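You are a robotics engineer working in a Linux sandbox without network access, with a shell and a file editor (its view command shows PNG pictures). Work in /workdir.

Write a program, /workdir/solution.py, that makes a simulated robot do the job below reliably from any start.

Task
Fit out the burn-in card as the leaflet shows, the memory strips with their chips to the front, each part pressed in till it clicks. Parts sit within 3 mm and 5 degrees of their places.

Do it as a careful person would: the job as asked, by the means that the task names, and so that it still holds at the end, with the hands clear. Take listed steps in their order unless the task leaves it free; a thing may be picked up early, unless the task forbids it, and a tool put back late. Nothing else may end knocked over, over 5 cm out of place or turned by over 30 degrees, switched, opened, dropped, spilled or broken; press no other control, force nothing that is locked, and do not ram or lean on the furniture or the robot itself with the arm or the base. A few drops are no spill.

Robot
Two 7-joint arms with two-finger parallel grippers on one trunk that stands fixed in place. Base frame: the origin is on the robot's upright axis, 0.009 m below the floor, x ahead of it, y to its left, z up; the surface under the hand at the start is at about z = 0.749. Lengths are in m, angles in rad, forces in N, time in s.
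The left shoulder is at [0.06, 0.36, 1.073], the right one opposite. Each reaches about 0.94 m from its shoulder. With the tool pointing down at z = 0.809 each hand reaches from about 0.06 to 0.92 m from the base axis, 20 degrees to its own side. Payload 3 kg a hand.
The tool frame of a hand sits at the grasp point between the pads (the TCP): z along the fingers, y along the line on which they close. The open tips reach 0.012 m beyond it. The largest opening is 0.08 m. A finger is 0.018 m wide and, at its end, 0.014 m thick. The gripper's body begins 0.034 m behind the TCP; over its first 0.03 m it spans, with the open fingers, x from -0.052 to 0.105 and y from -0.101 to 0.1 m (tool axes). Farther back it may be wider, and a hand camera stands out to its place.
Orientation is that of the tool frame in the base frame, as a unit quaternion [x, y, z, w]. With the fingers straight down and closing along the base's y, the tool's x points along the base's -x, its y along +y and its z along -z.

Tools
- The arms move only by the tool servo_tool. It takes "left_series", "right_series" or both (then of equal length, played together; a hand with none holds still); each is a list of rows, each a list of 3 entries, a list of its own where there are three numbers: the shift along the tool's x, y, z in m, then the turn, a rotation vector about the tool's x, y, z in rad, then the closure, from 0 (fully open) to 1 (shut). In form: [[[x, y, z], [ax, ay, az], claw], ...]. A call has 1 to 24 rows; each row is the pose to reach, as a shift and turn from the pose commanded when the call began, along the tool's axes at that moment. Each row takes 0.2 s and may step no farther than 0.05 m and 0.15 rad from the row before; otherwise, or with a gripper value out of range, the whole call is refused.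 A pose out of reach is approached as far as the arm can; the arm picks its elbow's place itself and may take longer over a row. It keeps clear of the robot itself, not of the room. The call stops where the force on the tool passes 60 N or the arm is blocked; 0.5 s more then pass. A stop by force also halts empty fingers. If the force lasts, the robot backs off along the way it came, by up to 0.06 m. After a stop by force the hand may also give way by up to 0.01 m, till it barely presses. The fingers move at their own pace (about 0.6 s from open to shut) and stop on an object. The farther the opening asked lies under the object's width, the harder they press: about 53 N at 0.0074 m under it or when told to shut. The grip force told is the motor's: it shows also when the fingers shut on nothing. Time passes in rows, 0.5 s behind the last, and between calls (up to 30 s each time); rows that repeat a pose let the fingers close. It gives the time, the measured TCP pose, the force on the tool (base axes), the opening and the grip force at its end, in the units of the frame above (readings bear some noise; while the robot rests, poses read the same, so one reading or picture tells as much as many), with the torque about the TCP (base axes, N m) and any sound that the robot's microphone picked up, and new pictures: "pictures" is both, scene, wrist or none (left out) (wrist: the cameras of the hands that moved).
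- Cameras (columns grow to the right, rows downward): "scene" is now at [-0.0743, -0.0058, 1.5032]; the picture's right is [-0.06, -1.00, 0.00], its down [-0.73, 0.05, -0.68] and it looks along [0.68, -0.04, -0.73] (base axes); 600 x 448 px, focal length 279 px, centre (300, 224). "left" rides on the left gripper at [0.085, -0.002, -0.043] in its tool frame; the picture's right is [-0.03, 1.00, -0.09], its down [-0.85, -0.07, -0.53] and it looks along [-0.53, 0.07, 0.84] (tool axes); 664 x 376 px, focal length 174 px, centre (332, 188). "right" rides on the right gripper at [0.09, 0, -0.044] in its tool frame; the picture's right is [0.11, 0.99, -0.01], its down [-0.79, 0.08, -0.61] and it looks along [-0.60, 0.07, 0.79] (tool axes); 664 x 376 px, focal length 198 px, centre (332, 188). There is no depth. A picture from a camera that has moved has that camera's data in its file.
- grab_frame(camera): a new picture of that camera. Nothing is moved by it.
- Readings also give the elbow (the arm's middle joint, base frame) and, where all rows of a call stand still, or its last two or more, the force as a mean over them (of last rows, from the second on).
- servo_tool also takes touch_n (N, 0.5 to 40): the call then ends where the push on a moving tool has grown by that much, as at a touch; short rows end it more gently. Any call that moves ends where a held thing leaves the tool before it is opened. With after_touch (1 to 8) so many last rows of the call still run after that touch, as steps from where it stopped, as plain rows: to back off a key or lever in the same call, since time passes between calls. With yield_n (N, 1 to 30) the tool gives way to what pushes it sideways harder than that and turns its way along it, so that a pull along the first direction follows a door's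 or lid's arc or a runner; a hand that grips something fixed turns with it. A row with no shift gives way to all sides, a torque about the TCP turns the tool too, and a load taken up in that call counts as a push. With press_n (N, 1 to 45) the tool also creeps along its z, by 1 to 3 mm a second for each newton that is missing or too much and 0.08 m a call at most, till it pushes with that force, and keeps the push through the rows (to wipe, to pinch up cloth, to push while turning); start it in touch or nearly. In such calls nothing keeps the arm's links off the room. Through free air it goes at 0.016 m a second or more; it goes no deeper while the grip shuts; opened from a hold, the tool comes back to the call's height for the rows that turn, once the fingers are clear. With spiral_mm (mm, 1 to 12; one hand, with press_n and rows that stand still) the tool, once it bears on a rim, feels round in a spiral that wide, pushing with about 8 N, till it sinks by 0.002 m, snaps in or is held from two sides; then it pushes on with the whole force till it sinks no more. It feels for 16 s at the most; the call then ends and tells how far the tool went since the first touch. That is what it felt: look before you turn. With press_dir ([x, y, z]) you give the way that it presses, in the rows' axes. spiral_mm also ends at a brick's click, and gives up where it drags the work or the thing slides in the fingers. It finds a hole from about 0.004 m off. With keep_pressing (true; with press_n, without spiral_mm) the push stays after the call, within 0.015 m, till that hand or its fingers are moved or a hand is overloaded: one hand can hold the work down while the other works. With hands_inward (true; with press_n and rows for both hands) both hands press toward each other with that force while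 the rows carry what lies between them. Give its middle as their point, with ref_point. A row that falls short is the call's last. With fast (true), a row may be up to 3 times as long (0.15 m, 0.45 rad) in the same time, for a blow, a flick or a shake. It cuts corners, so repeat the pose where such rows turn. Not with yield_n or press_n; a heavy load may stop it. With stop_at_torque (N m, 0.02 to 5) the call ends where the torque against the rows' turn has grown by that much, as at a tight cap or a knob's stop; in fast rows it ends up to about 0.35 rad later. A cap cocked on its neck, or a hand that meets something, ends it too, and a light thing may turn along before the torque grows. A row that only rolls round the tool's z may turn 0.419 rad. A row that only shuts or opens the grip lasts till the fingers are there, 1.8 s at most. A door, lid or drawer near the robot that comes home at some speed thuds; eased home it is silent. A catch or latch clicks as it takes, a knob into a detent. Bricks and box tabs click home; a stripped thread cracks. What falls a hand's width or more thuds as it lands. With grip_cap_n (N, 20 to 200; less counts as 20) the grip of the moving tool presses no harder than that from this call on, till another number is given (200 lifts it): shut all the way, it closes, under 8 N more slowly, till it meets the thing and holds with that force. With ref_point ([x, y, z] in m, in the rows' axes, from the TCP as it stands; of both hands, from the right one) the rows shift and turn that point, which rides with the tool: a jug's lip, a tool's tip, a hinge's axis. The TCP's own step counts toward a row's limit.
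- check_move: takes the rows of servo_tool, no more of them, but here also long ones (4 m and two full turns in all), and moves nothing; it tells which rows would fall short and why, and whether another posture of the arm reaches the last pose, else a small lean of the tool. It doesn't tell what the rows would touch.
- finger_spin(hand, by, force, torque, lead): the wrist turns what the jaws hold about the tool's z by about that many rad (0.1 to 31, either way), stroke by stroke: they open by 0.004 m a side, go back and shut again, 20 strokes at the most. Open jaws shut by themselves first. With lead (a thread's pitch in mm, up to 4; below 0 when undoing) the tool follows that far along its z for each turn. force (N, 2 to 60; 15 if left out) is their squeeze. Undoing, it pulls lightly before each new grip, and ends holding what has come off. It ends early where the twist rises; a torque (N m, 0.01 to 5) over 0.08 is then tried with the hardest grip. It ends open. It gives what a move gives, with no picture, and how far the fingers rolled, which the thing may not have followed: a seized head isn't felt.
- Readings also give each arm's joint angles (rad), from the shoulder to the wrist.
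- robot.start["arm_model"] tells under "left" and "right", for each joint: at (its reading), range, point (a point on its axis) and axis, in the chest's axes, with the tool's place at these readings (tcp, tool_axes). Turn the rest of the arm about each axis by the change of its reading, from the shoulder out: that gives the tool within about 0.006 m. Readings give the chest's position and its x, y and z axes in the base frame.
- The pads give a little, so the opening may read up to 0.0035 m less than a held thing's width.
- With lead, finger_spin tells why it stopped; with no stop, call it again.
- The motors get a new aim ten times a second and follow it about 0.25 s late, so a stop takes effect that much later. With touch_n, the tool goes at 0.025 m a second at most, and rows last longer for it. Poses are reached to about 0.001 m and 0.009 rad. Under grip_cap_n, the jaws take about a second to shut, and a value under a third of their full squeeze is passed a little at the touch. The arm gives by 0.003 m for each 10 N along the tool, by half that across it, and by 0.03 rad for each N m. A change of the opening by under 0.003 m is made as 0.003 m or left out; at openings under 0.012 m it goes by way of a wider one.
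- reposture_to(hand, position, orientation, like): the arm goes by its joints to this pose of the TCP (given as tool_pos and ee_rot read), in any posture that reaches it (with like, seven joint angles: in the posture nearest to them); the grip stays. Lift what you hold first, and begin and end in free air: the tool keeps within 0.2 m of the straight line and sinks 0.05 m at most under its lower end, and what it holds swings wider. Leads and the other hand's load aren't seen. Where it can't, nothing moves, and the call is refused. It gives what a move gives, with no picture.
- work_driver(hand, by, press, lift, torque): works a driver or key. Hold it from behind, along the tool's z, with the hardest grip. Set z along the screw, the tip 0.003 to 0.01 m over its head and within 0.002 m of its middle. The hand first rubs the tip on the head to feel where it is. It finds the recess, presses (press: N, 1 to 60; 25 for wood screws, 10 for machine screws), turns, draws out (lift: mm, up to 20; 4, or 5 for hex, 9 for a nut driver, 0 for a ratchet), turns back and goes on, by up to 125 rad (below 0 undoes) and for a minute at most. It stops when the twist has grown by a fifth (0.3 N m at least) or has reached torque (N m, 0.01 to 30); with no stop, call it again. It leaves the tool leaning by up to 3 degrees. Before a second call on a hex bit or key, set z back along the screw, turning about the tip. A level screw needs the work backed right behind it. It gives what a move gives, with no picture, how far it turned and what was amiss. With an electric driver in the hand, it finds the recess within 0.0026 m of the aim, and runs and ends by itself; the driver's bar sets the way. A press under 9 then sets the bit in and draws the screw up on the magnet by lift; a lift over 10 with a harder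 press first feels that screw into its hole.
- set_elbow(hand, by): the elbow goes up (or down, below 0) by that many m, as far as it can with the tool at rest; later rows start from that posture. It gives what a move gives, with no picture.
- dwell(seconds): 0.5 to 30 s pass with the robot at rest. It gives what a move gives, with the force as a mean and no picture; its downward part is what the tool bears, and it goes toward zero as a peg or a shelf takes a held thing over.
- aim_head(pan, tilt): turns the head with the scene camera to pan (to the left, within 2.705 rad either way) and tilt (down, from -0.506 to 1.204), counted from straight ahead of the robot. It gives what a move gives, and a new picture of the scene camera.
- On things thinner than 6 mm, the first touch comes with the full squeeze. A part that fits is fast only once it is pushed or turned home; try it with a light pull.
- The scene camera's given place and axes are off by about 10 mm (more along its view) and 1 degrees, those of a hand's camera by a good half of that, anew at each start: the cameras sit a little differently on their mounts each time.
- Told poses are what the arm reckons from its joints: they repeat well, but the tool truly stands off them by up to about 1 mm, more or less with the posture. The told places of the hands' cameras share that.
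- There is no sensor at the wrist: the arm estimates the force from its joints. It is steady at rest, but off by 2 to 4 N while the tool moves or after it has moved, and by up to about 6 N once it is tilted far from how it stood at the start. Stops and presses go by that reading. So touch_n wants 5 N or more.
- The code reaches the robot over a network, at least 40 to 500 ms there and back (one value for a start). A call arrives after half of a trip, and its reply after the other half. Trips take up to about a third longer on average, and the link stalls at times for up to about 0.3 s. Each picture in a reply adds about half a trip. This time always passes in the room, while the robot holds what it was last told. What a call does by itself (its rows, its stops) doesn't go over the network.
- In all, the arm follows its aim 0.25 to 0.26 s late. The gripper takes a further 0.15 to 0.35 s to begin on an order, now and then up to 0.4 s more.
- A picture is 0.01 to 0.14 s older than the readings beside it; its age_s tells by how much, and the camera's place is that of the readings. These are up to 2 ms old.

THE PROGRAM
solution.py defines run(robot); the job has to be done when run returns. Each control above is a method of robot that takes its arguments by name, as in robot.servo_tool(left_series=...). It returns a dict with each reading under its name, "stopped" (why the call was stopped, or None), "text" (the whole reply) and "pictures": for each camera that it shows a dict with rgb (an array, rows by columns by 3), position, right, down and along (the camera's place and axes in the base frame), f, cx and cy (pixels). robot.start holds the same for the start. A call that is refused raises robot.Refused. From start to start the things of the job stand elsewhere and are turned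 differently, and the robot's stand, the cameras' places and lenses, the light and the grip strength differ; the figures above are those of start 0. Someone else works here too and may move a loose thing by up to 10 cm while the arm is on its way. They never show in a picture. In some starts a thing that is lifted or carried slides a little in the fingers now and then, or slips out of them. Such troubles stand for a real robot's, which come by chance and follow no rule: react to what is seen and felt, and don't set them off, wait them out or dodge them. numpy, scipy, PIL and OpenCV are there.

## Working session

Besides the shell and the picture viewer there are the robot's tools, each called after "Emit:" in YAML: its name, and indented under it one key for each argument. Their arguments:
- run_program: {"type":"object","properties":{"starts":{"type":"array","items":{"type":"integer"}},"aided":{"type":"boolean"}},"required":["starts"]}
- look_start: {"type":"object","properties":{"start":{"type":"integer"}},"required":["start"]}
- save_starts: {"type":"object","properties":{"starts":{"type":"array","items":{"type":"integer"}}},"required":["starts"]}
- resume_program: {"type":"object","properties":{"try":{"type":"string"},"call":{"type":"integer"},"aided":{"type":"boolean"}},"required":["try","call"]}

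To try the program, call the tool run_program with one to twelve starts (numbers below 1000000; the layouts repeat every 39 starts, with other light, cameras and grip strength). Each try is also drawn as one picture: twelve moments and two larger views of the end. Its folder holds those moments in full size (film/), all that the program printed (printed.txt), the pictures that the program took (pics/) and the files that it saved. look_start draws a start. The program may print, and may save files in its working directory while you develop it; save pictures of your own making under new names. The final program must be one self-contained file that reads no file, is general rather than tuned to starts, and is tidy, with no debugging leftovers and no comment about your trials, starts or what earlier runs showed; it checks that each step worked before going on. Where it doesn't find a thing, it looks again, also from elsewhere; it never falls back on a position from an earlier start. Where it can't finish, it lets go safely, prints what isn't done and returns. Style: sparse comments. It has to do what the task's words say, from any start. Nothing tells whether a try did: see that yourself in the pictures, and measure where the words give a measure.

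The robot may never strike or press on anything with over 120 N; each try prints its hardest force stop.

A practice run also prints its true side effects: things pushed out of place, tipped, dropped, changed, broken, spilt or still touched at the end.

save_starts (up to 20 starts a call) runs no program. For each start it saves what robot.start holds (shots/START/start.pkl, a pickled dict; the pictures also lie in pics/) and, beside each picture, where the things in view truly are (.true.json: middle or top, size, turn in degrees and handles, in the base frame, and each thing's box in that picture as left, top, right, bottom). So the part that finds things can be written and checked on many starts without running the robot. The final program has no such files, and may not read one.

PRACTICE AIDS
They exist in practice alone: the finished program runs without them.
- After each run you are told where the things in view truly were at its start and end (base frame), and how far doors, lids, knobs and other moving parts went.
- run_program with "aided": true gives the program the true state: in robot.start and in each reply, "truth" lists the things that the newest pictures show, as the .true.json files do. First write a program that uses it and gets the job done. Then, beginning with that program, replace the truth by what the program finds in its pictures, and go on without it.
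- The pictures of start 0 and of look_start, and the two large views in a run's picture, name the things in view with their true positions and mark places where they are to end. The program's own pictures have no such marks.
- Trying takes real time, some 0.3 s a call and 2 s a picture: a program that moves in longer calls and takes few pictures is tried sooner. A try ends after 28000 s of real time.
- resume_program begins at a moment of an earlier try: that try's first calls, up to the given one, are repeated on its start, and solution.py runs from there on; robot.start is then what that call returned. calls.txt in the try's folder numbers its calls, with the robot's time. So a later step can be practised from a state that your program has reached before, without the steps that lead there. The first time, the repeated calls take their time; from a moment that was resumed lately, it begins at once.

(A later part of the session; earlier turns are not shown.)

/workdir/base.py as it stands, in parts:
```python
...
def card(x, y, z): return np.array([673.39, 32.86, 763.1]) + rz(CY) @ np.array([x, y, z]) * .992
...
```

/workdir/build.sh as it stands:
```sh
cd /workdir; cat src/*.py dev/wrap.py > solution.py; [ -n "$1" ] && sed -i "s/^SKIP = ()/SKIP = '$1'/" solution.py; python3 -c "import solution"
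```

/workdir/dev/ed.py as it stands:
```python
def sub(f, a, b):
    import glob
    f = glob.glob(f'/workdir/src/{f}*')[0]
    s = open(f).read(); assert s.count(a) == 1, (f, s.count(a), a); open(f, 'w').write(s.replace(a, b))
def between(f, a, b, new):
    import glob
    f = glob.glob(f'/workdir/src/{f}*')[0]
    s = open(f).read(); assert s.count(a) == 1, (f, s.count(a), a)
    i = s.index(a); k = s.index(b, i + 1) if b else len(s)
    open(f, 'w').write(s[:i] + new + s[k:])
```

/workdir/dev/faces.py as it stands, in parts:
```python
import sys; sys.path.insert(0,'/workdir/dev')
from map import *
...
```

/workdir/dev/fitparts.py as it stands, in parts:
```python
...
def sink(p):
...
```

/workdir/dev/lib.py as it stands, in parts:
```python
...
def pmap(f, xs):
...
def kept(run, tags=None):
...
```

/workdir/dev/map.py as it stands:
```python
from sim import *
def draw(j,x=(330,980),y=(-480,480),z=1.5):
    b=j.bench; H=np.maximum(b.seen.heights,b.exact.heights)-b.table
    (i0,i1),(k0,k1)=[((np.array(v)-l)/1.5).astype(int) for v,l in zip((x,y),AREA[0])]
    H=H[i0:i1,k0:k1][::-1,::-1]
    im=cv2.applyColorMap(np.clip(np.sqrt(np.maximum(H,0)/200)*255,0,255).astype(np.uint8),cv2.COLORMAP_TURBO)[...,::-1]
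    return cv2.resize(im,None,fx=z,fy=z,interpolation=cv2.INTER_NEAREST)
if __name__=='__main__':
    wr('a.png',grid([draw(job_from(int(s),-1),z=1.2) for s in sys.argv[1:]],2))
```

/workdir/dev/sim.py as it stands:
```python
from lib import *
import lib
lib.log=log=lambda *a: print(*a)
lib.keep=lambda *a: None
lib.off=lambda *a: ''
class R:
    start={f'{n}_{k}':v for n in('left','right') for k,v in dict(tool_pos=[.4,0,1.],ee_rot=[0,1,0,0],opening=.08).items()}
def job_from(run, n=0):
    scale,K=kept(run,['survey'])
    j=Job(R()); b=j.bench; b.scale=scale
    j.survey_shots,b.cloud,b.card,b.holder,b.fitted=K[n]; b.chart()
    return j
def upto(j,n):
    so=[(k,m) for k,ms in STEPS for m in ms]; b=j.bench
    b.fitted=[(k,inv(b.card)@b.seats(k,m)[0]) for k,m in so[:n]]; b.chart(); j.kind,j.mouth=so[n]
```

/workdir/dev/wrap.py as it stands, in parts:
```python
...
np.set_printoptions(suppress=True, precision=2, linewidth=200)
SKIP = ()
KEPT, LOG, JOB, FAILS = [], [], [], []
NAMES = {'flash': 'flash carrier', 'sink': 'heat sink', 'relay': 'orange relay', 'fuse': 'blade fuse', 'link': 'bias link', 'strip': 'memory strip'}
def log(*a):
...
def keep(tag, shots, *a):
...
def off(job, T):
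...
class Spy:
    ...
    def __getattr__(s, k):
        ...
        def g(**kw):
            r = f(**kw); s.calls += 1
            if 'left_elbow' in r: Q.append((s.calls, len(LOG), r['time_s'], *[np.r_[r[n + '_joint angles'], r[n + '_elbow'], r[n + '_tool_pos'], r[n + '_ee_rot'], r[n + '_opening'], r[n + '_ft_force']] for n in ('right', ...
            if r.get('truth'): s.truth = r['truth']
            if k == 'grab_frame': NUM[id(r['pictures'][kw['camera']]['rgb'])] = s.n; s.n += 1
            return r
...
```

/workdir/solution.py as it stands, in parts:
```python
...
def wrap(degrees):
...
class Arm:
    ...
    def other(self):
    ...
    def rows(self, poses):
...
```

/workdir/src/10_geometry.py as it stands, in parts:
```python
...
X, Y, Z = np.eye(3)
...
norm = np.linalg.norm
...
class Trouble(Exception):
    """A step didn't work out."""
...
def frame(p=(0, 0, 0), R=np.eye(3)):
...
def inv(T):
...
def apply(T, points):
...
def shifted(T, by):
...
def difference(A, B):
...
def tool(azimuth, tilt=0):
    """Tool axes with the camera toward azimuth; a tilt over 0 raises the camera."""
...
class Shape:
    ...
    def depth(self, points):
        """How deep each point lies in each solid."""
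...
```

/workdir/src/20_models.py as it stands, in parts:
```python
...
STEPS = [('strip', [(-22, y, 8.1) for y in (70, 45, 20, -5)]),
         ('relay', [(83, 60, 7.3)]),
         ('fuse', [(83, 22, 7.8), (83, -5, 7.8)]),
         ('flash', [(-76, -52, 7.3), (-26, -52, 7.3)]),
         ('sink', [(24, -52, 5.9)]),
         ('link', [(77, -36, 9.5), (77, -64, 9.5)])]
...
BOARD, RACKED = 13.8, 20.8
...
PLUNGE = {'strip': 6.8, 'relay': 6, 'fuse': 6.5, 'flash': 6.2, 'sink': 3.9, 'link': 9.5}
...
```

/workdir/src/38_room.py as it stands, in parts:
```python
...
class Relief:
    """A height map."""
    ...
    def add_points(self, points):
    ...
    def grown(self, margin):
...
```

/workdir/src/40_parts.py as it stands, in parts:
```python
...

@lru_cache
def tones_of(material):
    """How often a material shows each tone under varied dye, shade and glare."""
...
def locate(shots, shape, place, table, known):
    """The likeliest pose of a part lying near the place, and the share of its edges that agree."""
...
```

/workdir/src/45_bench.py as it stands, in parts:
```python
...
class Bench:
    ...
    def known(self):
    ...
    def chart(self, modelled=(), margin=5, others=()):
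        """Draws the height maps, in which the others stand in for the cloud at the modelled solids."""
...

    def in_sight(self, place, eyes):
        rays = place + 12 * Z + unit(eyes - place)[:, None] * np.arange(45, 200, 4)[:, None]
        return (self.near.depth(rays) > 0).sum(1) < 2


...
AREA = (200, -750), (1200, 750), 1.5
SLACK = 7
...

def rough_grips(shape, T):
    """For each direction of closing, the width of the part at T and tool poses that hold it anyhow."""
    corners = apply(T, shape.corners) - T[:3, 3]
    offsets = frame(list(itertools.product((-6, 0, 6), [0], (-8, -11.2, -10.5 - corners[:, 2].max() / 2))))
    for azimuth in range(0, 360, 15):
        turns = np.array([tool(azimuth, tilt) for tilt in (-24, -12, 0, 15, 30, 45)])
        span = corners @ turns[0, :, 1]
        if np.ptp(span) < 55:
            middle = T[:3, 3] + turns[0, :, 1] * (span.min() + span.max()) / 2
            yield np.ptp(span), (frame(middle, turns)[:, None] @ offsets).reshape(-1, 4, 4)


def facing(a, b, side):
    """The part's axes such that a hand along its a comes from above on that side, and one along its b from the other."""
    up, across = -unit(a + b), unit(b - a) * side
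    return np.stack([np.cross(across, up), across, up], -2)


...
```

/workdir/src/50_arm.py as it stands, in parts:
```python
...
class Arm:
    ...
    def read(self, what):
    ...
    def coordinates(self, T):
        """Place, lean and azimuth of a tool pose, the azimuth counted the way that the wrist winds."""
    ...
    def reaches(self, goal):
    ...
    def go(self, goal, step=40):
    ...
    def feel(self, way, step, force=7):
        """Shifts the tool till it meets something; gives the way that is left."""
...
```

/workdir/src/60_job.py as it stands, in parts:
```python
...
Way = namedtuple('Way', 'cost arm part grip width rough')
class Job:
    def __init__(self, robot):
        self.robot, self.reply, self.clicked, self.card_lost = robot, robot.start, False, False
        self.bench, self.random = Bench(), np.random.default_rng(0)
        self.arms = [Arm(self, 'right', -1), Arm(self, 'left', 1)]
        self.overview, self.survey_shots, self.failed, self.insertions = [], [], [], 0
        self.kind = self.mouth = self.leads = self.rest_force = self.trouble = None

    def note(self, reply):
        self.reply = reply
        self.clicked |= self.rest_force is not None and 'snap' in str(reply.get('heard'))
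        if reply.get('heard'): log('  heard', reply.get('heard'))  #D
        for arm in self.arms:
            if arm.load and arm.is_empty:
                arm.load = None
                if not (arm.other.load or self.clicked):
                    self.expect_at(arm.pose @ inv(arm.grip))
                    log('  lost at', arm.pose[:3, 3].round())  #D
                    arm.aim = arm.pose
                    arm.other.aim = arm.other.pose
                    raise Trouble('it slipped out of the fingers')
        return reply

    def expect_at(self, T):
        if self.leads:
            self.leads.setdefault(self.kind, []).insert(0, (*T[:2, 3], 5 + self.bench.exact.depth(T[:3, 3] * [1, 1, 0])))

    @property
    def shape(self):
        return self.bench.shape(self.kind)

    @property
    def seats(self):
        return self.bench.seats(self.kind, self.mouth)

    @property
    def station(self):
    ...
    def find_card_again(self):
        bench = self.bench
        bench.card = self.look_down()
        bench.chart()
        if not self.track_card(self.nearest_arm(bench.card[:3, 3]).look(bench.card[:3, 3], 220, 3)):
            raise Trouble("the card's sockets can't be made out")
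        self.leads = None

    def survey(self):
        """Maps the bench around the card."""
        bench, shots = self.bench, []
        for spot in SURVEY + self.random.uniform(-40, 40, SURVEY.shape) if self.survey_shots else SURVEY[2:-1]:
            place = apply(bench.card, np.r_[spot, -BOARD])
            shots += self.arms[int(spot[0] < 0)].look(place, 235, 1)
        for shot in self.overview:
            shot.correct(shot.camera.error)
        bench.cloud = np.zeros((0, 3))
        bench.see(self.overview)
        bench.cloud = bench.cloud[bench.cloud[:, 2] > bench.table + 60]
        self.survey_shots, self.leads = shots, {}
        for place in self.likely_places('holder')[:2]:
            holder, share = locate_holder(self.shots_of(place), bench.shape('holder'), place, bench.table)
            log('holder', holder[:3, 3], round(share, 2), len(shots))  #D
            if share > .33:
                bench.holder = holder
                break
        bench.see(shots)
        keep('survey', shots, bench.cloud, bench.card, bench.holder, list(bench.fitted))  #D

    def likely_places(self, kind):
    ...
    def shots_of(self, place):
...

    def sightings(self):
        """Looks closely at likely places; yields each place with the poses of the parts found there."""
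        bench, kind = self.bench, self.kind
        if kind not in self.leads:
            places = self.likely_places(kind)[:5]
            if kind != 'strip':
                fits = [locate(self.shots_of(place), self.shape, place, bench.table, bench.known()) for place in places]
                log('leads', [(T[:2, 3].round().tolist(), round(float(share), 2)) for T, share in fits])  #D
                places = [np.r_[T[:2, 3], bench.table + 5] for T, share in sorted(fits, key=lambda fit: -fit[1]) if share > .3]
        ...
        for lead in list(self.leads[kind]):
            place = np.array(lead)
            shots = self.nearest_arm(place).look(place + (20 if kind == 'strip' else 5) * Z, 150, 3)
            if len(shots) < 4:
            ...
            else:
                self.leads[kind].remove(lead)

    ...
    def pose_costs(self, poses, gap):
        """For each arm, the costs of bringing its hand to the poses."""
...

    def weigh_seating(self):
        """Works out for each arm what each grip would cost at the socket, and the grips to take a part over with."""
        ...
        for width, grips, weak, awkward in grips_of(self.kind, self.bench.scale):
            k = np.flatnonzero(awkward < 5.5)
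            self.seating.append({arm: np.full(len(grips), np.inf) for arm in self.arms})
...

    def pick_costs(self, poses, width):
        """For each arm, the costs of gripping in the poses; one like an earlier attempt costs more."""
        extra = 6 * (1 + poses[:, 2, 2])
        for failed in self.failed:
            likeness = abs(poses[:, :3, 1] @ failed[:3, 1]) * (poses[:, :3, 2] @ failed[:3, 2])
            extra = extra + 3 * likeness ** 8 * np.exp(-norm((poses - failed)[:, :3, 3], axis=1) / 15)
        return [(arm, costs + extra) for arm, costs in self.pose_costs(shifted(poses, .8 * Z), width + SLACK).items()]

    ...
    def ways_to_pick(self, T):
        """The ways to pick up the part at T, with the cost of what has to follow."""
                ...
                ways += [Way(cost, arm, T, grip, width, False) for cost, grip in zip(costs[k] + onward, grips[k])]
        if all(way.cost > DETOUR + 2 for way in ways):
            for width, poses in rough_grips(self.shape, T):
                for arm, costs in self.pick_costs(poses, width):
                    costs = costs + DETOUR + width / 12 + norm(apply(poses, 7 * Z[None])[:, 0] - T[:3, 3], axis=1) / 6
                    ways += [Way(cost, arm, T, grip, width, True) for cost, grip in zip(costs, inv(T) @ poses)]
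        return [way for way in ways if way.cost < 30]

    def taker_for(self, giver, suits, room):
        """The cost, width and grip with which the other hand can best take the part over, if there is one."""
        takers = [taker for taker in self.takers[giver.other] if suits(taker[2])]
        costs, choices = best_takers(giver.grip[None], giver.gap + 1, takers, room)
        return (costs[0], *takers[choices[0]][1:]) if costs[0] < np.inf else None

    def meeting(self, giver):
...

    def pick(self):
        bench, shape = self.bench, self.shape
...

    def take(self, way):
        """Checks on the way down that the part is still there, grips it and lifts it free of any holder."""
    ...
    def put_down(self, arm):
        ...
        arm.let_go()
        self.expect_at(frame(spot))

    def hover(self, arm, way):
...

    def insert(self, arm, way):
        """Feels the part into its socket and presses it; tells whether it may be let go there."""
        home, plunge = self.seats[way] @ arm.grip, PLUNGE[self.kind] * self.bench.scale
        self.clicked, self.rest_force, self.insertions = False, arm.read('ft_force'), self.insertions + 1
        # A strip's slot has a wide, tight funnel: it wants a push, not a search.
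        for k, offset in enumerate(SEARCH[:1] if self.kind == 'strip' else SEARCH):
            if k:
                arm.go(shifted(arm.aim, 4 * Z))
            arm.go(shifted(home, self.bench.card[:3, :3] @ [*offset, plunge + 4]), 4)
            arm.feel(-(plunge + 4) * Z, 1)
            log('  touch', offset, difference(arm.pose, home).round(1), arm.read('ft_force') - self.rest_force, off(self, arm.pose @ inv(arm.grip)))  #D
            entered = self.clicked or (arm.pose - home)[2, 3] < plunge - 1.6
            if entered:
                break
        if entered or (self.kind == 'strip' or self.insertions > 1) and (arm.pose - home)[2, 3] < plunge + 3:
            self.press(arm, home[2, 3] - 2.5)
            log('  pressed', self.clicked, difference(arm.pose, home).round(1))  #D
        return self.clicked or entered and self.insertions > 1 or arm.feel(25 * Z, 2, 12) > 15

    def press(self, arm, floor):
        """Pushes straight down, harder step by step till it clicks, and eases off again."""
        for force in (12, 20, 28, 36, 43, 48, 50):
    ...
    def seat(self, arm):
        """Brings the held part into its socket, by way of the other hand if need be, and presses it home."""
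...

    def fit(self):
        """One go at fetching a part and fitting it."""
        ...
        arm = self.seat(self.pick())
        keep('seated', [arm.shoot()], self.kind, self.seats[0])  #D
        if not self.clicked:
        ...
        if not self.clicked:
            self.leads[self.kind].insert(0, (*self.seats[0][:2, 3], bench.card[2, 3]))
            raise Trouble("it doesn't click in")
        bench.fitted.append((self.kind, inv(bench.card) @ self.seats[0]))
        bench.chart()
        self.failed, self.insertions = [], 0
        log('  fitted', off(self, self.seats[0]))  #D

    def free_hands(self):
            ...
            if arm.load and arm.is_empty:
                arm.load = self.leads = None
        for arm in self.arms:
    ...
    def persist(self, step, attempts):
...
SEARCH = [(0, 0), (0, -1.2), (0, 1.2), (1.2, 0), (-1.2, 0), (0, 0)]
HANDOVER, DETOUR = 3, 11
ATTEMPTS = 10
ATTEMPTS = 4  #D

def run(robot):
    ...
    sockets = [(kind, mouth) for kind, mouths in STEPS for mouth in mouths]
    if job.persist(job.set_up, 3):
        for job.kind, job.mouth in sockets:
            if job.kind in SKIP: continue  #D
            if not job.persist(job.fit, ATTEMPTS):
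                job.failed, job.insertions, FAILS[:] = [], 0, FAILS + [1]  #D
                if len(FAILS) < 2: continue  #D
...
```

```bash
cd /workdir && cat > /tmp/e.py <<'E'
import sys; sys.path.insert(0,'/workdir/dev')
from ed import *
# --- bench
sub('45', '''    def in_sight(self, place, eyes):''', '''    def tightness(self, poses, gap):
        """A cost for poses in which the fingertips only just miss a known solid."""
        beside = Relief(*AREA, cv2.dilate(self.exact.heights, None))
        return np.clip(beside.depth(apply(poses, fingertips(gap))).max(1, initial=0) - .5, 0, 4)

    def lumps(self):
        """The middles of unknown things that are about as large as the heat sink."""
        tops = Relief(*AREA).add_points(self.cloud[self.exact.grown(3).depth(self.cloud) < -7]).grown(3).heights
        labels, count = ndimage.label(tops > 0)
        for window in ndimage.find_objects(labels):
            low, high = np.array([(k.start, k.stop) for k in window]).T * AREA[2] + AREA[0]
            if 24 < min(high - low) and max(high - low) < 60 and 20 < tops[window].max() - self.table < 80:
                yield np.r_[(low + high) / 2, max(tops[window].max() - 26, self.table + 5)]

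    def in_sight(self, place, eyes):''')
sub('45', "labels, count = ndimage.label(tops > 0)\n        for window in ndimage.find_objects(labels):", "for window in ndimage.find_objects(ndimage.label(tops > 0)[0]):")
sub('45', '''@lru_cache
def hand_relief(gap):''', '''def fingertips(gap):
    return np.array([(x, side * (gap / 2 + y), z) for x in range(-9, 10, 3) for y in np.linspace(-2, 14, 6)
                     for side in (-1, 1) for z in (12, 7, 2)])


@lru_cache
def hand_relief(gap):''')
between('45', 'def rough_grips(shape, T):', '\n\ndef facing', '''def rough_grips(shape, T):
    """For each direction of closing, the width of the part at T and tool poses that hold it anyhow."""
    corners = apply(T, shape.corners) - T[:3, 3]
    offsets = frame(list(itertools.product(range(-10, 11, 2), [0], (-8, -11.2, -10.5 - corners[:, 2].max() / 2))))
    for azimuth in range(0, 360, 6):
        turns = np.array([tool(azimuth, tilt) for tilt in (-24, -12, 0, 12, 21, 30, 45)])
        span = corners @ turns[0, :, 1]
        if np.ptp(span) < 55:
            middle = T[:3, 3] + turns[0, :, 1] * (span.min() + span.max()) / 2
            yield np.ptp(span), (frame(middle, turns)[:, None] @ offsets).reshape(-1, 4, 4)
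''')
# --- job
sub('60', "self.kind = self.mouth = self.leads = self.rest_force = self.trouble = None", "self.kind = self.mouth = self.places = self.last_seen = self.rest_force = self.trouble = None")
sub('60', """                    self.expect_at(arm.pose @ inv(arm.grip))
""", """                    self.places, self.last_seen = None, (arm.pose @ inv(arm.grip))[:3, 3]
""")
between('60', "    def expect_at(self, T):", "    @property\n    def shape", "")
sub('60', """        self.leads = None

    def survey""", """        self.places = None

    def survey""")
sub('60', "self.survey_shots, self.leads = shots, {}", "self.survey_shots, self.places = shots, {}")
between('60', "    def sightings(self):", "            place = np.array(lead)", '''    def leads(self):
        """The places at which to look for the part, the likeliest first."""
        bench, kind = self.bench, self.kind
        if self.places is None:
            self.survey()
        if kind not in self.places:
            places = self.likely_places(kind)[:6] + [place for place in bench.lumps() if kind == 'sink' and self.shots_of(place)]
            if kind != 'strip':
                fits = [locate(self.shots_of(place), self.shape, place, bench.table, bench.known()) for place in places]
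                log('leads', [(T[:2, 3].round().tolist(), round(float(share), 2)) for T, share in fits])  #D
                places = [np.r_[T[:2, 3], max(apply(T, self.shape.corners)[:, 2].min(), bench.table + 5)]
                          for T, share in sorted(fits, key=lambda fit: -fit[1]) if share > .3]
            self.places[kind] = [tuple(place) for place in places[:5]]
        if self.last_seen is not None:
            self.places[kind].insert(0, (*self.last_seen[:2], 5 + bench.exact.depth(self.last_seen * [1, 1, 0])))
            self.last_seen = None
        return self.places[kind]

    def sightings(self, leads):
        """Looks closely at the leads; yields each with the poses of the parts found there."""
        bench, kind = self.bench, self.kind
        for lead in list(leads):
''')
sub('60', "self.leads[kind].remove(lead)", "self.places[kind].remove(lead)")
sub('60', "    def weigh_seating(self):", "    def weigh_seating(self, limit=5.5):")
sub('60', "awkward < 5.5", "awkward < limit")
sub('60', """        extra = 6 * (1 + poses[:, 2, 2])
""", """        raised = shifted(poses, .8 * Z)
        extra = 6 * (1 + poses[:, 2, 2]) + self.bench.tightness(raised, width + SLACK)
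""")
sub('60', "self.pose_costs(shifted(poses, .8 * Z), width + SLACK).items()]", "self.pose_costs(raised, width + SLACK).items()]")
between('60', "        if all(way.cost > DETOUR + 2 for way in ways):", "    def taker_for", '''        if all(way.cost > DETOUR + 2 for way in ways):
            ways += self.rough_ways(T)
        return [way for way in ways if way.cost < 30]

    def rough_ways(self, T):
        ways = []
        for width, poses in rough_grips(self.shape, T):
            for arm, costs in self.pick_costs(poses, width):
                costs = costs + DETOUR + width / 12 + norm(apply(poses, 7 * Z[None])[:, 0] - T[:3, 3], axis=1) / 6
                ways += [Way(cost, arm, T, grip, width, True) for cost, grip in zip(costs, inv(T) @ poses) if cost < 30]
        return ways

''')
between('60', "    def pick(self):", "    def take(self, way):", '''    def pick(self, lead, poses):
        """Takes up one of the parts at the poses, if there is a way; gives the arm that holds it."""
        bench, shape = self.bench, self.shape
        solids, margin, ways = [apply(T, shape.corners) for T in poses], 12 if self.kind == 'strip' else 5, []
        for T, solid in zip(poses, solids):
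            bench.chart(solids, margin, [other for other in solids if other is not solid])
            ways += self.ways_to_pick(T)
        ways.sort(key=lambda way: way.cost)
        bench.chart()
        way = next((way for way in ways[:5] + ways[5:100:5] if way.arm.reaches(way.part @ way.grip)), None)
        if not way:
            log('  no way', len(ways), ways[:1] and ways[0][0])  #D
            return None
        log('  pick', way.arm.name, round(way.cost, 1), 'rough' * way.rough, 'w', round(way.width), 'tilt', round(norm(way.arm.coordinates(way.part @ way.grip)[3:6])), 'grip', way.grip[:3, 3], off(self, way.part))  #D
        self.failed.append(way.part @ way.grip)
        self.take(way)
        self.places[self.kind].sort(key=lambda other: other == lead and len(poses) == 1)
        bench.cloud = bench.beside([apply(way.part, shape.corners)], margin)
        bench.chart()
        if way.rough:
            raise Trouble('it has to be laid in the open first')
        return way.arm

''')
sub('60', "        self.expect_at(frame(spot))\n", "        self.last_seen = spot\n")
between('60', "    def fit(self):", "        keep('seated'", '''    def will_be_barred(self, T):
        """Tells whether the fitted strips would leave hardly a way to the part at T."""
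        bench = self.bench
        bench.chart([apply(T, self.shape.corners)], 5, [apply(bench.seats(kind, mouth)[0], bench.shape(kind).corners)
                                                        for kind, mouths in STEPS[:2] for mouth in mouths])
        ways = self.rough_ways(T)
        bench.chart()
        log('  barred?', len(ways))  #D
        return len(ways) < 150

    def bring_forward(self):
        """Lays in the open any part behind the card that couldn't be got at later."""
        for self.kind, (self.mouth, *_) in STEPS[1:]:
            self.weigh_seating(0)
            behind = [lead for lead in self.leads() if (abs(apply(inv(self.bench.card), np.array(lead)) - [0, 130, 0]) < [190, 50, 50]).all()]
            for lead, poses in self.sightings(behind):
                if self.will_be_barred(poses[0]) and self.pick(lead, poses):
                    self.free_hands()

    def fit(self):
        """One go at fetching a part and fitting it."""
        bench, self.clicked, self.rest_force = self.bench, False, None
        if self.card_lost:
            self.find_card_again()
        leads = self.leads()
        self.weigh_seating()
        arm = next(filter(None, itertools.starmap(self.pick, self.sightings(leads))), None)
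        if not arm:
            self.places = None
            raise Trouble("it wasn't found where a hand can take it")
        arm = self.seat(arm)
''')
sub('60', "            self.leads[self.kind].insert(0, (*self.seats[0][:2, 3], bench.card[2, 3]))\n", "            self.last_seen = self.seats[0][:3, 3]\n")
sub('60', "arm.load = self.leads = None", "arm.load = self.places = None")
sub('60', """    if job.persist(job.set_up, 3):
""", """    if job.persist(job.set_up, 3):
        job.persist(job.bring_forward, 5)
""")
between('60', "    def insert(self, arm, way):", "    def press(self", '''    def insert(self, arm, way):
        """Feels the part into its socket and presses it; tells whether it may be let go there."""
        home, plunge, rim = self.seats[way] @ arm.grip, PLUNGE[self.kind] * self.bench.scale, 0
        self.clicked, self.rest_force = False, arm.read('ft_force')
        # A strip's slot has a wide, tight funnel: it wants a push, not a search.
        for k, offset in enumerate(SEARCH[:1] if self.kind == 'strip' else SEARCH):
            if k:
                arm.go(shifted(arm.aim, 4 * Z))
            arm.go(shifted(home, self.bench.card[:3, :3] @ [*offset, max(plunge, rim - 1) + 4]), 4)
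            arm.feel((home - arm.aim)[2, 3] * Z, 1)
            log('  touch', offset, difference(arm.pose, home).round(1), arm.read('ft_force') - self.rest_force, off(self, arm.pose @ inv(arm.grip)))  #D
            height = (arm.pose - home)[2, 3]
            entered, rim = self.clicked or height < max(plunge - 1.6, rim - 2.8), max(rim, height)
            if entered:
                break
        if height < plunge + 7:
            self.press(arm, home[2, 3] - 2.5)
            log('  pressed', self.clicked, difference(arm.pose, home).round(1))  #D
        return self.clicked or entered or arm.feel(25 * Z, 2, 12) > 15

''')
sub('60', "self.overview, self.survey_shots, self.failed, self.insertions = [], [], [], 0", "self.overview, self.survey_shots, self.failed = [], [], []")
sub('60', "        self.failed, self.insertions = [], 0\n", "        self.failed = []\n")
sub('60', "job.failed, job.insertions, FAILS[:] = [], 0, FAILS + [1]", "job.failed, FAILS[:] = [], FAILS + [1]")
sub('60', "ATTEMPTS = 10\nATTEMPTS = 4  #D", "ATTEMPTS = 12\nATTEMPTS = 6  #D")
E
python3 /tmp/e.py && bash build.sh && cat > /tmp/t.py <<'E'
import sys; sys.path.insert(0,'/workdir/dev')
from map import *
def one(st):
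    out=[]
    j=job_from(st,0); b=j.bench; b.table=b.card[2,3]-BOARD*b.scale; b.chart(); seen=set()
    out.append((st,'lumps',len(list(b.lumps()))))
    scale,K=kept(st,['confirm'])
    for shots,kind,T in K:
        c=apply(inv(b.card),T[:3,3])
        if kind!='strip' and c[1]>70:
            j.kind=kind; t=time.time(); lib.log=lambda *a: out.append((kind,c[:2].round().tolist(),a[1],round(time.time()-t)))
            j.will_be_barred(T)
    if st in (6,9):
        j=job_from(st,-1 if st==9 else 1); b=j.bench; b.table=b.card[2,3]-BOARD*b.scale; b.chart(); j.kind='sink'; j.places={}
        lib.log=lambda *a: out.append(a); j.leads()
    return out
for o in pmap(one,[2,6,7,8,9,10,11]): print(*o)
E
python3 /tmp/t.py
```

```text
(2, 'lumps', 5) ('relay', [-5.0, 150.0], 219, 1) ('sink', [-117.0, 153.0], 830, 0) ('link', [88.0, 129.0], 561, 0)
(6, 'lumps', 6) ('fuse', [93.0, 152.0], 42, 0) ('fuse', [166.0, 116.0], 624, 1) ('flash', [306.0, 75.0], 7816, 1) ('flash', [19.0, 152.0], 25, 0) ('leads', [([673.0, -225.0], 0.26), ([721.0, -223.0], 0.24), ([694.0, 141.0], 0.38), ([922.0, 5.0], 0.48), ([902.0, 171.0], 0.35), ([938.0, -107.0], 0.38), ([373.0, -38.0], 0.79)])
(7, 'lumps', 3) ('relay', [284.0, 158.0], 1555, 1) ('fuse', [-131.0, 118.0], 363, 1) ('fuse', [-202.0, 77.0], 1133, 1) ('sink', [41.0, 145.0], 105, 0) ('link', [109.0, 124.0], 480, 1)
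(8, 'lumps', 6) ('fuse', [279.0, 111.0], 4823, 1)
(9, 'lumps', 8) ('sink', [280.0, 110.0], 1612, 0) ('leads', [([685.0, -183.0], 0.3), ([733.0, -175.0], 0.36), ([687.0, 195.0], 0.34), ([647.0, 235.0], 0.34), ([618.0, 32.0], 0.36), ([720.0, 212.0], 0.42), ([667.0, -186.0], 0.21), ([851.0, -82.0], 0.54)])
(10, 'lumps', 6) ('relay', [199.0, 83.0], 4939, 1) ('flash', [339.0, 82.0], 2188, 1) ('sink', [26.0, 158.0], 1064, 1)
(11, 'lumps', 4) ('fuse', [202.0, 151.0], 26, 0)
```

```bash
cd /workdir && python3 - <<'E'
import sys; sys.path.insert(0,'/workdir/dev')
from ed import *
sub('60', "len(ways) < 150", "len(ways) < 60")
s=open('dev/wrap.py').read()
s=s.replace("""            r = f(**kw); s.calls += 1
""","""            hit = None
            if k == 'servo_tool' and DROP and len(kw) == 1:
                (key, rows), = kw.items(); arm = JOB[0].arms[key[0] == 'l']; job = JOB[0]
                steps = norm(np.diff([[0, 0, 0]] + [row[0] for row in rows], axis=0), axis=1)
                if arm.load and not arm.other.load and steps.sum() > .08:
                    hit = next((i for i in range(len(rows) - 1) if DICE.random() < DROP.get(job.kind, DROP.get('', 0)) * steps[i]), None)
            if hit is not None:
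                loose = float(1 - min(arm.gap + 12, 80) / 80)
                f(**{key: [[a, b, c if i < hit - 1 else loose] for i, (a, b, c) in enumerate(rows[:hit + 2])]})
                r = dict(f(**{key: [[[0, 0, 0], [0, 0, 0], 1.]] * 2}), stopped='dropped')
            else: r = f(**kw)
            s.calls += 1
""").replace("SKIP = ()","SKIP = ()\nDROP = {}\nDICE = np.random.default_rng()")
open('dev/wrap.py','w').write(s)
open('build.sh','w').write('''cd /workdir; cat src/*.py dev/wrap.py > solution.py; [ -n "$1" ] && sed -i "s/^SKIP = ()/SKIP = '$1'/" solution.py; [ -n "$2" ] && sed -i "s/^DROP = {}/DROP = $2/" solution.py; python3 -c "import solution"\n''')
E
bash build.sh
```

```text
(no output)
```

Emit:
run_program:
  starts: [9,12,13,14]
  aided: true

```text
start 9: the program ran to its end; ended at 3491 s after 2095 calls; force stops 0; side effects: none; picture: runs/024_start9/film.png
truly, at the start (base frame, m): memory strip middle [0.672, 0.262, 0.754], turned 20.0 degrees; memory strip middle [0.693, 0.237, 0.754], turned 21.0 degrees; memory strip middle [0.701, 0.215, 0.754], turned 21.0 degrees; memory strip middle [0.71, 0.193, 0.754], turned 21.0 degrees; flash carrier middle [0.653, -0.164, 0.749], turned -23.0 degrees; flash carrier middle [0.488, -0.054, 0.743], turned 94.0 degrees; heat sink middle [0.878, -0.201, 0.743], turned 113.0 degrees; orange relay middle [0.576, -0.11, 0.74], turned 25.0 degrees; blade fuse middle [0.737, -0.23, 0.734], turned -59.0 degrees; blade fuse middle [0.579, -0.276, 0.734], turned 162.0 degrees; bias link middle [0.671, -0.225, 0.739], turned -123.0 degrees; bias link middle [0.846, 0.025, 0.737], turned 35.0 degrees; spacer sleeve middle [0.675, 0.333, 0.775], turned -87.0 degrees; memory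 strip holder middle [0.697, 0.227, 0.74], turned -69.0 degrees; clamp thumb nut middle [0.613, 0.328, 0.747], turned -87.0 degrees; spacer sleeve middle [0.672, 0.388, 0.775], turned -87.0 degrees
truly, at the end (base frame, m): memory strip middle [0.714, 0.068, 0.763], turned -76.0 degrees; memory strip middle [0.69, 0.062, 0.764], turned -76.0 degrees; memory strip middle [0.738, 0.074, 0.763], turned -76.0 degrees; memory strip middle [0.762, 0.08, 0.763], turned -75.0 degrees; flash carrier middle [0.633, 0.102, 0.759], turned 104.0 degrees; flash carrier middle [0.645, 0.054, 0.759], turned -75.0 degrees; heat sink middle [0.657, 0.006, 0.759], turned 104.0 degrees; orange relay middle [0.779, -0.023, 0.762], turned -76.0 degrees; blade fuse middle [0.743, -0.033, 0.757], turned -76.0 degrees; blade fuse middle [0.717, -0.039, 0.757], turned 104.0 degrees; bias link middle [0.685, -0.041, 0.76], turned -75.0 degrees; bias link middle [0.658, -0.048, 0.76], turned 104.0 degrees; fixture plate middle [0.488, 0.55, 0.786], turned -48.0 degrees; clamp thumb nut middle [0.61, 0.386, 0.747], turned -87.0 degrees; clamp bar middle [0.65, 0.549, 0.741], turned -83.0 degrees; spacer sleeve middle [0.672, 0.388, 0.775], turned -87.0 degrees
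fitted 12 calls 2095 pics 520 cpu 242 ['it has to be laid in the open first', "it doesn't click in", "it doesn't go into its socket", 'it slipped out of the fingers', 'it slipped out of the fingers', "it wasn't found where a hand can take it", 'it slipped out of the fingers', 'it has to be laid in the open first']

start 12: the program ran to its end; ended at 1783 s after 955 calls; force stops 0; side effects: none; picture: runs/024_start12/film.png
truly, at the start (base frame, m): memory strip middle [0.676, 0.298, 0.762], turned -11.0 degrees; memory strip middle [0.671, 0.274, 0.762], turned -11.0 degrees; memory strip middle [0.666, 0.251, 0.762], turned -11.0 degrees; memory strip middle [0.662, 0.228, 0.762], turned -11.0 degrees; flash carrier middle [0.804, 0.095, 0.752], turned 45.0 degrees; flash carrier middle [0.817, 0.012, 0.752], turned 78.0 degrees; heat sink middle [0.842, -0.174, 0.752], turned 134.0 degrees; orange relay middle [0.719, -0.181, 0.755], turned -170.0 degrees; blade fuse middle [0.548, 0.026, 0.743], turned -139.0 degrees; blade fuse middle [0.6, -0.255, 0.743], turned 8.0 degrees; bias link middle [0.833, -0.044, 0.745], turned -53.0 degrees; bias link middle [0.495, -0.031, 0.745], turned -34.0 degrees; memory strip holder middle [0.669, 0.264, 0.749], turned -101.0 degrees; cube sensor middle [0.585, 0.367, 0.758], turned -83.0 degrees; clamp thumb nut middle [0.642, 0.371, 0.755], turned -83.0 degrees; scorched contact block middle [0.674, -0.304, 0.754], turned -83.0 degrees
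truly, at the end (base frame, m): memory strip middle [0.695, 0.079, 0.772], turned -84.0 degrees; memory strip middle [0.67, 0.076, 0.772], turned -84.0 degrees; memory strip middle [0.719, 0.082, 0.772], turned -84.0 degrees; memory strip middle [0.744, 0.084, 0.772], turned -84.0 degrees; flash carrier middle [0.623, 0.075, 0.767], turned 96.0 degrees; flash carrier middle [0.618, 0.124, 0.767], turned -83.0 degrees; heat sink middle [0.629, 0.025, 0.767], turned -84.0 degrees; orange relay middle [0.747, -0.021, 0.771], turned 97.0 degrees; blade fuse middle [0.682, -0.028, 0.766], turned 96.0 degrees; blade fuse middle [0.709, -0.025, 0.766], turned 96.0 degrees; bias link middle [0.623, -0.029, 0.768], turned 97.0 degrees; bias link middle [0.651, -0.025, 0.768], turned 96.0 degrees; fixture plate middle [0.547, 0.583, 0.793], turned -32.0 degrees; socket thumb nut middle [0.658, -0.407, 0.801], turned -66.0 degrees; socket thumb nut middle [0.688, -0.473, 0.801], turned -66.0 degrees; pressure plate middle [0.673, -0.44, 0.789], turned -66.0 degrees
fitted 12 calls 955 pics 252 cpu 115 ["it can't be fitted as it is held"]

start 13: the program ran to its end; ended at 2961 s after 1525 calls; force stops 0; side effects: none; picture: runs/024_start13/film.png
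truly, at the start (base frame, m): memory strip middle [0.539, 0.289, 0.76], turned -178.0 degrees; memory strip middle [0.54, 0.265, 0.76], turned -178.0 degrees; memory strip middle [0.541, 0.241, 0.76], turned -178.0 degrees; memory strip middle [0.542, 0.215, 0.76], turned 2.0 degrees; flash carrier middle [0.445, 0.123, 0.749], turned -170.0 degrees; flash carrier middle [0.763, 0.093, 0.749], turned -130.0 degrees; heat sink middle [0.585, -0.094, 0.755], turned 123.0 degrees; orange relay middle [0.766, -0.011, 0.746], turned -103.0 degrees; blade fuse middle [0.762, -0.071, 0.741], turned 115.0 degrees; blade fuse middle [0.715, -0.254, 0.741], turned 110.0 degrees; bias link middle [0.846, -0.199, 0.743], turned -137.0 degrees; bias link middle [0.481, -0.126, 0.743], turned 158.0 degrees; spacer sleeve middle [0.634, 0.398, 0.779], turned -85.0 degrees; plug holder middle [0.638, -0.134, 0.746], turned -88.0 degrees; scorched contact block middle [0.589, -0.3, 0.753], turned -88.0 degrees; memory strip holder middle [0.541, 0.252, 0.747], turned -88.0 degrees
truly, at the end (base frame, m): memory strip middle [0.63, 0.083, 0.769], turned -92.0 degrees; memory strip middle [0.606, 0.084, 0.769], turned -92.0 degrees; memory strip middle [0.655, 0.082, 0.769], turned -92.0 degrees; memory strip middle [0.68, 0.082, 0.769], turned -93.0 degrees; flash carrier middle [0.562, 0.139, 0.765], turned 88.0 degrees; flash carrier middle [0.56, 0.09, 0.765], turned -92.0 degrees; heat sink middle [0.558, 0.041, 0.765], turned 88.0 degrees; orange relay middle [0.666, -0.022, 0.768], turned -92.0 degrees; blade fuse middle [0.629, -0.02, 0.763], turned 89.0 degrees; blade fuse middle [0.602, -0.019, 0.763], turned -92.0 degrees; bias link middle [0.572, -0.012, 0.766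], turned 88.0 degrees; bias link middle [0.544, -0.011, 0.767], turned 87.0 degrees; round sensor middle [0.514, 0.44, 0.759], turned -85.0 degrees; socket thumb nut middle [0.659, -0.512, 0.807], turned -100.0 degrees; clamp thumb nut middle [0.571, 0.447, 0.753], turned -85.0 degrees; spacer sleeve middle [0.629, 0.451, 0.779], turned -85.0 degrees
fitted 12 calls 1525 pics 368 cpu 170 ["it doesn't click in", 'the fingers missed it', 'the fingers missed it', "it doesn't click in", "it wasn't found where a hand can take it", 'it has to be laid in the open first', 'the fingers missed it', 'it has to be laid in the open first']

start 14: the program ran to its end; ended at 1679 s after 1058 calls; force stops 0; side effects: none; picture: runs/024_start14/film.png
truly, at the start (base frame, m): memory strip middle [0.755, 0.324, 0.753], turned -169.0 degrees; memory strip middle [0.759, 0.3, 0.753], turned -169.0 degrees; memory strip middle [0.764, 0.277, 0.753], turned -169.0 degrees; memory strip middle [0.768, 0.253, 0.753], turned -169.0 degrees; flash carrier middle [0.885, -0.134, 0.743], turned 62.0 degrees; flash carrier middle [0.579, -0.22, 0.743], turned -90.0 degrees; heat sink middle [0.842, -0.226, 0.743], turned -144.0 degrees; orange relay middle [0.675, -0.126, 0.746], turned -71.0 degrees; blade fuse middle [0.782, -0.22, 0.734], turned -167.0 degrees; blade fuse middle [0.566, -0.158, 0.734], turned 136.0 degrees; bias link middle [0.729, -0.208, 0.736], turned 159.0 degrees; bias link middle [0.701, -0.078, 0.742], turned 27.0 degrees; cube sensor middle [0.608, 0.354, 0.748], turned -72.0 degrees; round sensor middle [0.592, 0.405, 0.754], turned -72.0 degrees; clamp thumb nut middle [0.664, 0.371, 0.748], turned -72.0 degrees; clamp thumb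 nut middle [0.647, 0.425, 0.748], turned -72.0 degrees
truly, at the end (base frame, m): memory strip middle [0.771, 0.09, 0.763], turned -92.0 degrees; memory strip middle [0.696, 0.093, 0.763], turned -92.0 degrees; memory strip middle [0.721, 0.092, 0.763], turned -93.0 degrees; memory strip middle [0.746, 0.091, 0.763], turned -93.0 degrees; flash carrier middle [0.651, 0.099, 0.758], turned 87.0 degrees; flash carrier middle [0.653, 0.149, 0.758], turned -93.0 degrees; heat sink middle [0.648, 0.05, 0.758], turned -93.0 degrees; orange relay middle [0.757, -0.014, 0.762], turned -92.0 degrees; blade fuse middle [0.719, -0.013, 0.757], turned 88.0 degrees; blade fuse middle [0.692, -0.011, 0.757], turned 87.0 degrees; bias link middle [0.662, -0.004, 0.759], turned 87.0 degrees; bias link middle [0.634, -0.002, 0.759], turned 87.0 degrees; round sensor middle [0.592, 0.405, 0.754], turned -72.0 degrees; fixture plate middle [0.611, 0.578, 0.792], turned -83.0 degrees; clamp thumb nut middle [0.647, 0.425, 0.748], turned -72.0 degrees; spacer sleeve middle [0.704, 0.443, 0.773], turned -72.0 degrees
fitted 12 calls 1058 pics 271 cpu 156 ['its holder came along with it', "it wasn't found where a hand can take it"]
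```

```bash
cd /workdir && grep -n "TROUBLE" runs/024_start13/log.txt | cut -c1-60 | tr '\n' ';'; echo; grep -v "^holder\|reposture\|   ->\|  change\|  taker\|^leads" runs/024_start13/log.txt | grep -m1 -B14 -A62 "TROUBLE" | cut -c1-130
```

```text
159:TROUBLE it doesn't click in;168:TROUBLE the fingers missed it;177:TROUBLE the fingers missed it;234:TROUBLE it doesn't click in;242:TROUBLE it wasn't found where a hand can take it;253:TROUBLE it has to be laid in the open first;267:TROUBLE the fingers missed it;354:TROUBLE it has to be laid in the open first;
  track [0.44 0.16 -0.46 0.31] [0.59 0.59 0.58]
  track [-0.1 -0.06 0. 0.02] [0.53 0.53 0.53]
  touch (0, 0) [-0.1 -0.5 7.2 -0. -0.1 -0.1] [-0.1 0.9 0.] off [-0.3 0.3 -1.9] yaw -1 tilt 13/0
  touch (0, -1.2) [-3.2 -0.4 1.3 0.3 0.3 -0.] [-6.1 -0.2 2.1] off [-1.1 0.1 -2.1] yaw -1 tilt 14/0
   push [1.4 -0.7 5.1] [-7. 0. 8.] 1.4
   push [3.2 -1.4 11.2] [-7. 2. 18.] 1.3
   push [4.9 -2.1 16.1] [-8. 2. 28.] 1.3
   push [6.4 -2.9 20.1] [-5. 1. 34.] 1.2
   push [8.4 -3.5 23.6] [-3. -1. 38.] 0.2
   push [9.9 -4. 28.4] [-4. 1. 47.] -0.2
   push [10.7 -4.3 29.9] [-4. 2. 50.] -0.2
  pressed False [-1.8 -0.7 -0. -0.2 -0.1 -0.]
  fingertips 0.4572934340842494
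   push [1.1 0. 0.7] [2. -1. -1.] -7.0
TROUBLE it doesn't click in
fuse (83, 22, 7.8) t 1265.3
  locate [629.71 -15.63 764.35] 0.55 off [-0.5 -0.3 -1.6] yaw 2 tilt 86/77
  pick left 8.8 w 18 tilt 13 grip [0. -10. -10.] off [-0.5 -0.3 -1.6] yaw 2 tilt 86/77
  confirm [-0.55 -0.12 -0.08 -0.24] 0.76
  down True -3.0 [1.5 -0.1 -0.7]
  closed 18.1 20.8 63.6 [0.9 3.2 -0.6]
TROUBLE the fingers missed it
fuse (83, 22, 7.8) t 1329.2
  locate [628.88 -15.36 762.53] 0.58 off [0.4 -0.5 -0.4] yaw -0 tilt 86/87
  pick left 10.6 w 18 tilt 3 grip [0. -10. -10.] off [0.4 -0.5 -0.4] yaw -0 tilt 86/87
  confirm [0.27 0.18 0. -0.19] 0.64
  down True -3.0 [-0.5 -0.4 0.3]
  closed 18.1 20.8 63.8 [-0.6 0.7 0.1]
TROUBLE the fingers missed it
fuse (83, 22, 7.8) t 1390.3
  locate [628.94 -15.39 762.59] 0.57 off [0.4 -0.4 -0.4] yaw -2 tilt 86/87
  pick right 12.7 w 18 tilt 17 grip [0. -12.82 -5.98] off [0.4 -0.4 -0.4] yaw -2 tilt 86/87
  confirm [0.62 -0.09 0.05 -0.08] 0.5
  down True -3.0 [-1.4 -1.7 2.]
  closed 18.1 16.2 63.6 [-2.2 -1.5 1.3]
  seat cost [inf inf]
  meeting [0. 0. 55.] [2.8, None, None, 3.1, None, None] [0. 5.88 10.34] [0. -0.17 -0.98]
  offer right [-1.4 -0.7 0.2 -1. -0.5 0.8] 0.87 off [-0. -1.6 -0.6] yaw 1 tilt 31/29
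  closed 18.1 17.5 64.3 [2. -1.1 -2.4]
  seat cost [1.67 2.33]
  track [-0.08 -0.12 0.21 0.25] [0.6 0.61 0.59]
  track [0.29 -0.12 0.57 0.04] [0.53 0.53 0.54]
  touch (0, 0) [-0.3 -0.9 5.7 -0.2 -0.1 -0.3] [1.4 -1.1 0.5] off [-0.7 -0.2 -2.2] yaw 1 tilt 2/0
  touch (0, -1.2) [-1.3 -0.7 6.8 -0.2 0.2 -0.3] [2.9 0.3 0.6] off [-0.6 -0.4 -2.3] yaw 1 tilt 3/0
  touch (0, 1.2) [0.7 -0.4 2.4 -0.1 0.2 -0.2] [0.1 3.9 6.4] off [-0.6 0.2 -1.9] yaw 1 tilt 3/0
   push [-0.1 -1.1 5.1] [-1. 3. 10.] 2.3
   push [0.8 -1.9 9.7] [-2. 3. 19.] 2.0
   push [1.8 -2.6 14.1] [-2. 2. 26.] 1.9
  heard snap
   push [2.9 -3.3 18.1] [-4. 3. 35.] 0.7
  pressed True [0.6 -0.1 0.6 -0.2 -0.1 -0.1]
  fitted off [-1. -0.1 -1.5] yaw 1 tilt 0/0
fuse (83, -5, 7.8) t 1532.2
  locate [717.96 -252.48 742.09] 0.64 off [0.1 -0.4 -0.4] yaw -0 tilt 87/77
  pick right 9.5 w 18 tilt 3 grip [0. -11.58 -8.11] off [0.1 -0.4 -0.4] yaw -0 tilt 87/77
  confirm [1.3 0.15 0.13 -0.1] 0.76
  down True -0.2 [-2. -0.7 1.9]
  closed 18.1 16.2 64.3 [-2. -0.8 1.8]
  seat cost [inf inf]
  meeting [25. 0. 55.] [3.5, None, None, 3.5, None, None] [0. 2.22 12.61] [0. -0.17 -0.98]
  offer right [-0.1 -0.3 1.1 0.2 -3.1 -0.] 0.87 off [-0.2 -1.8 -0.5] yaw 0 tilt 44/32
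  closed 18.1 17.2 63.6 [-1.7 -1.8 -3.5]
  seat cost [2.61 4.23]
  track [0.02 0.28 -0.84 -0.26] [0.6 0.61 0.61]
  track [-0.07 0.15 0.34 0.01] [0.55 0.55 0.56]
  touch (0, 0) [-0.1 1. 6.1 0.1 -0.1 0.1] [0.8 1.5 0.1] off [-1.7 -0.4 -1.1] yaw -0 tilt 12/0
  touch (0, -1.2) [-2.4 0.1 0.1 0.1 0.1 0.] [-2.4 0.8 2.1] off [-1.4 0.5 -1.1] yaw 0 tilt 13/0
   push [-0.1 -0.7 4.9] [-4. 2. 12.] -0.0
   push [1.1 -1.4 9.1] [-4. 0. 12.] -0.0
   push [3. -2.4 16.8] [-6. 2. 34.] -0.3
   push [4. -2.8 17.9] [-4. 3. 35.] -0.4
   push [5.6 -3.2 21.4] [-1. 1. 39.] -0.7
   push [6.8 -3.8 25.6] [-2. 2. 53.] -0.9
   push [6.7 -3.9 24.1] [-1. 0. 44.] -0.9
  pressed False [-2. 0.9 -0.9 0.1 -0.1 0.1]
  fingertips -1.0122327434941099
   push [-0.3 0.1 0.1] [0. -1. 0.] -5.7
```

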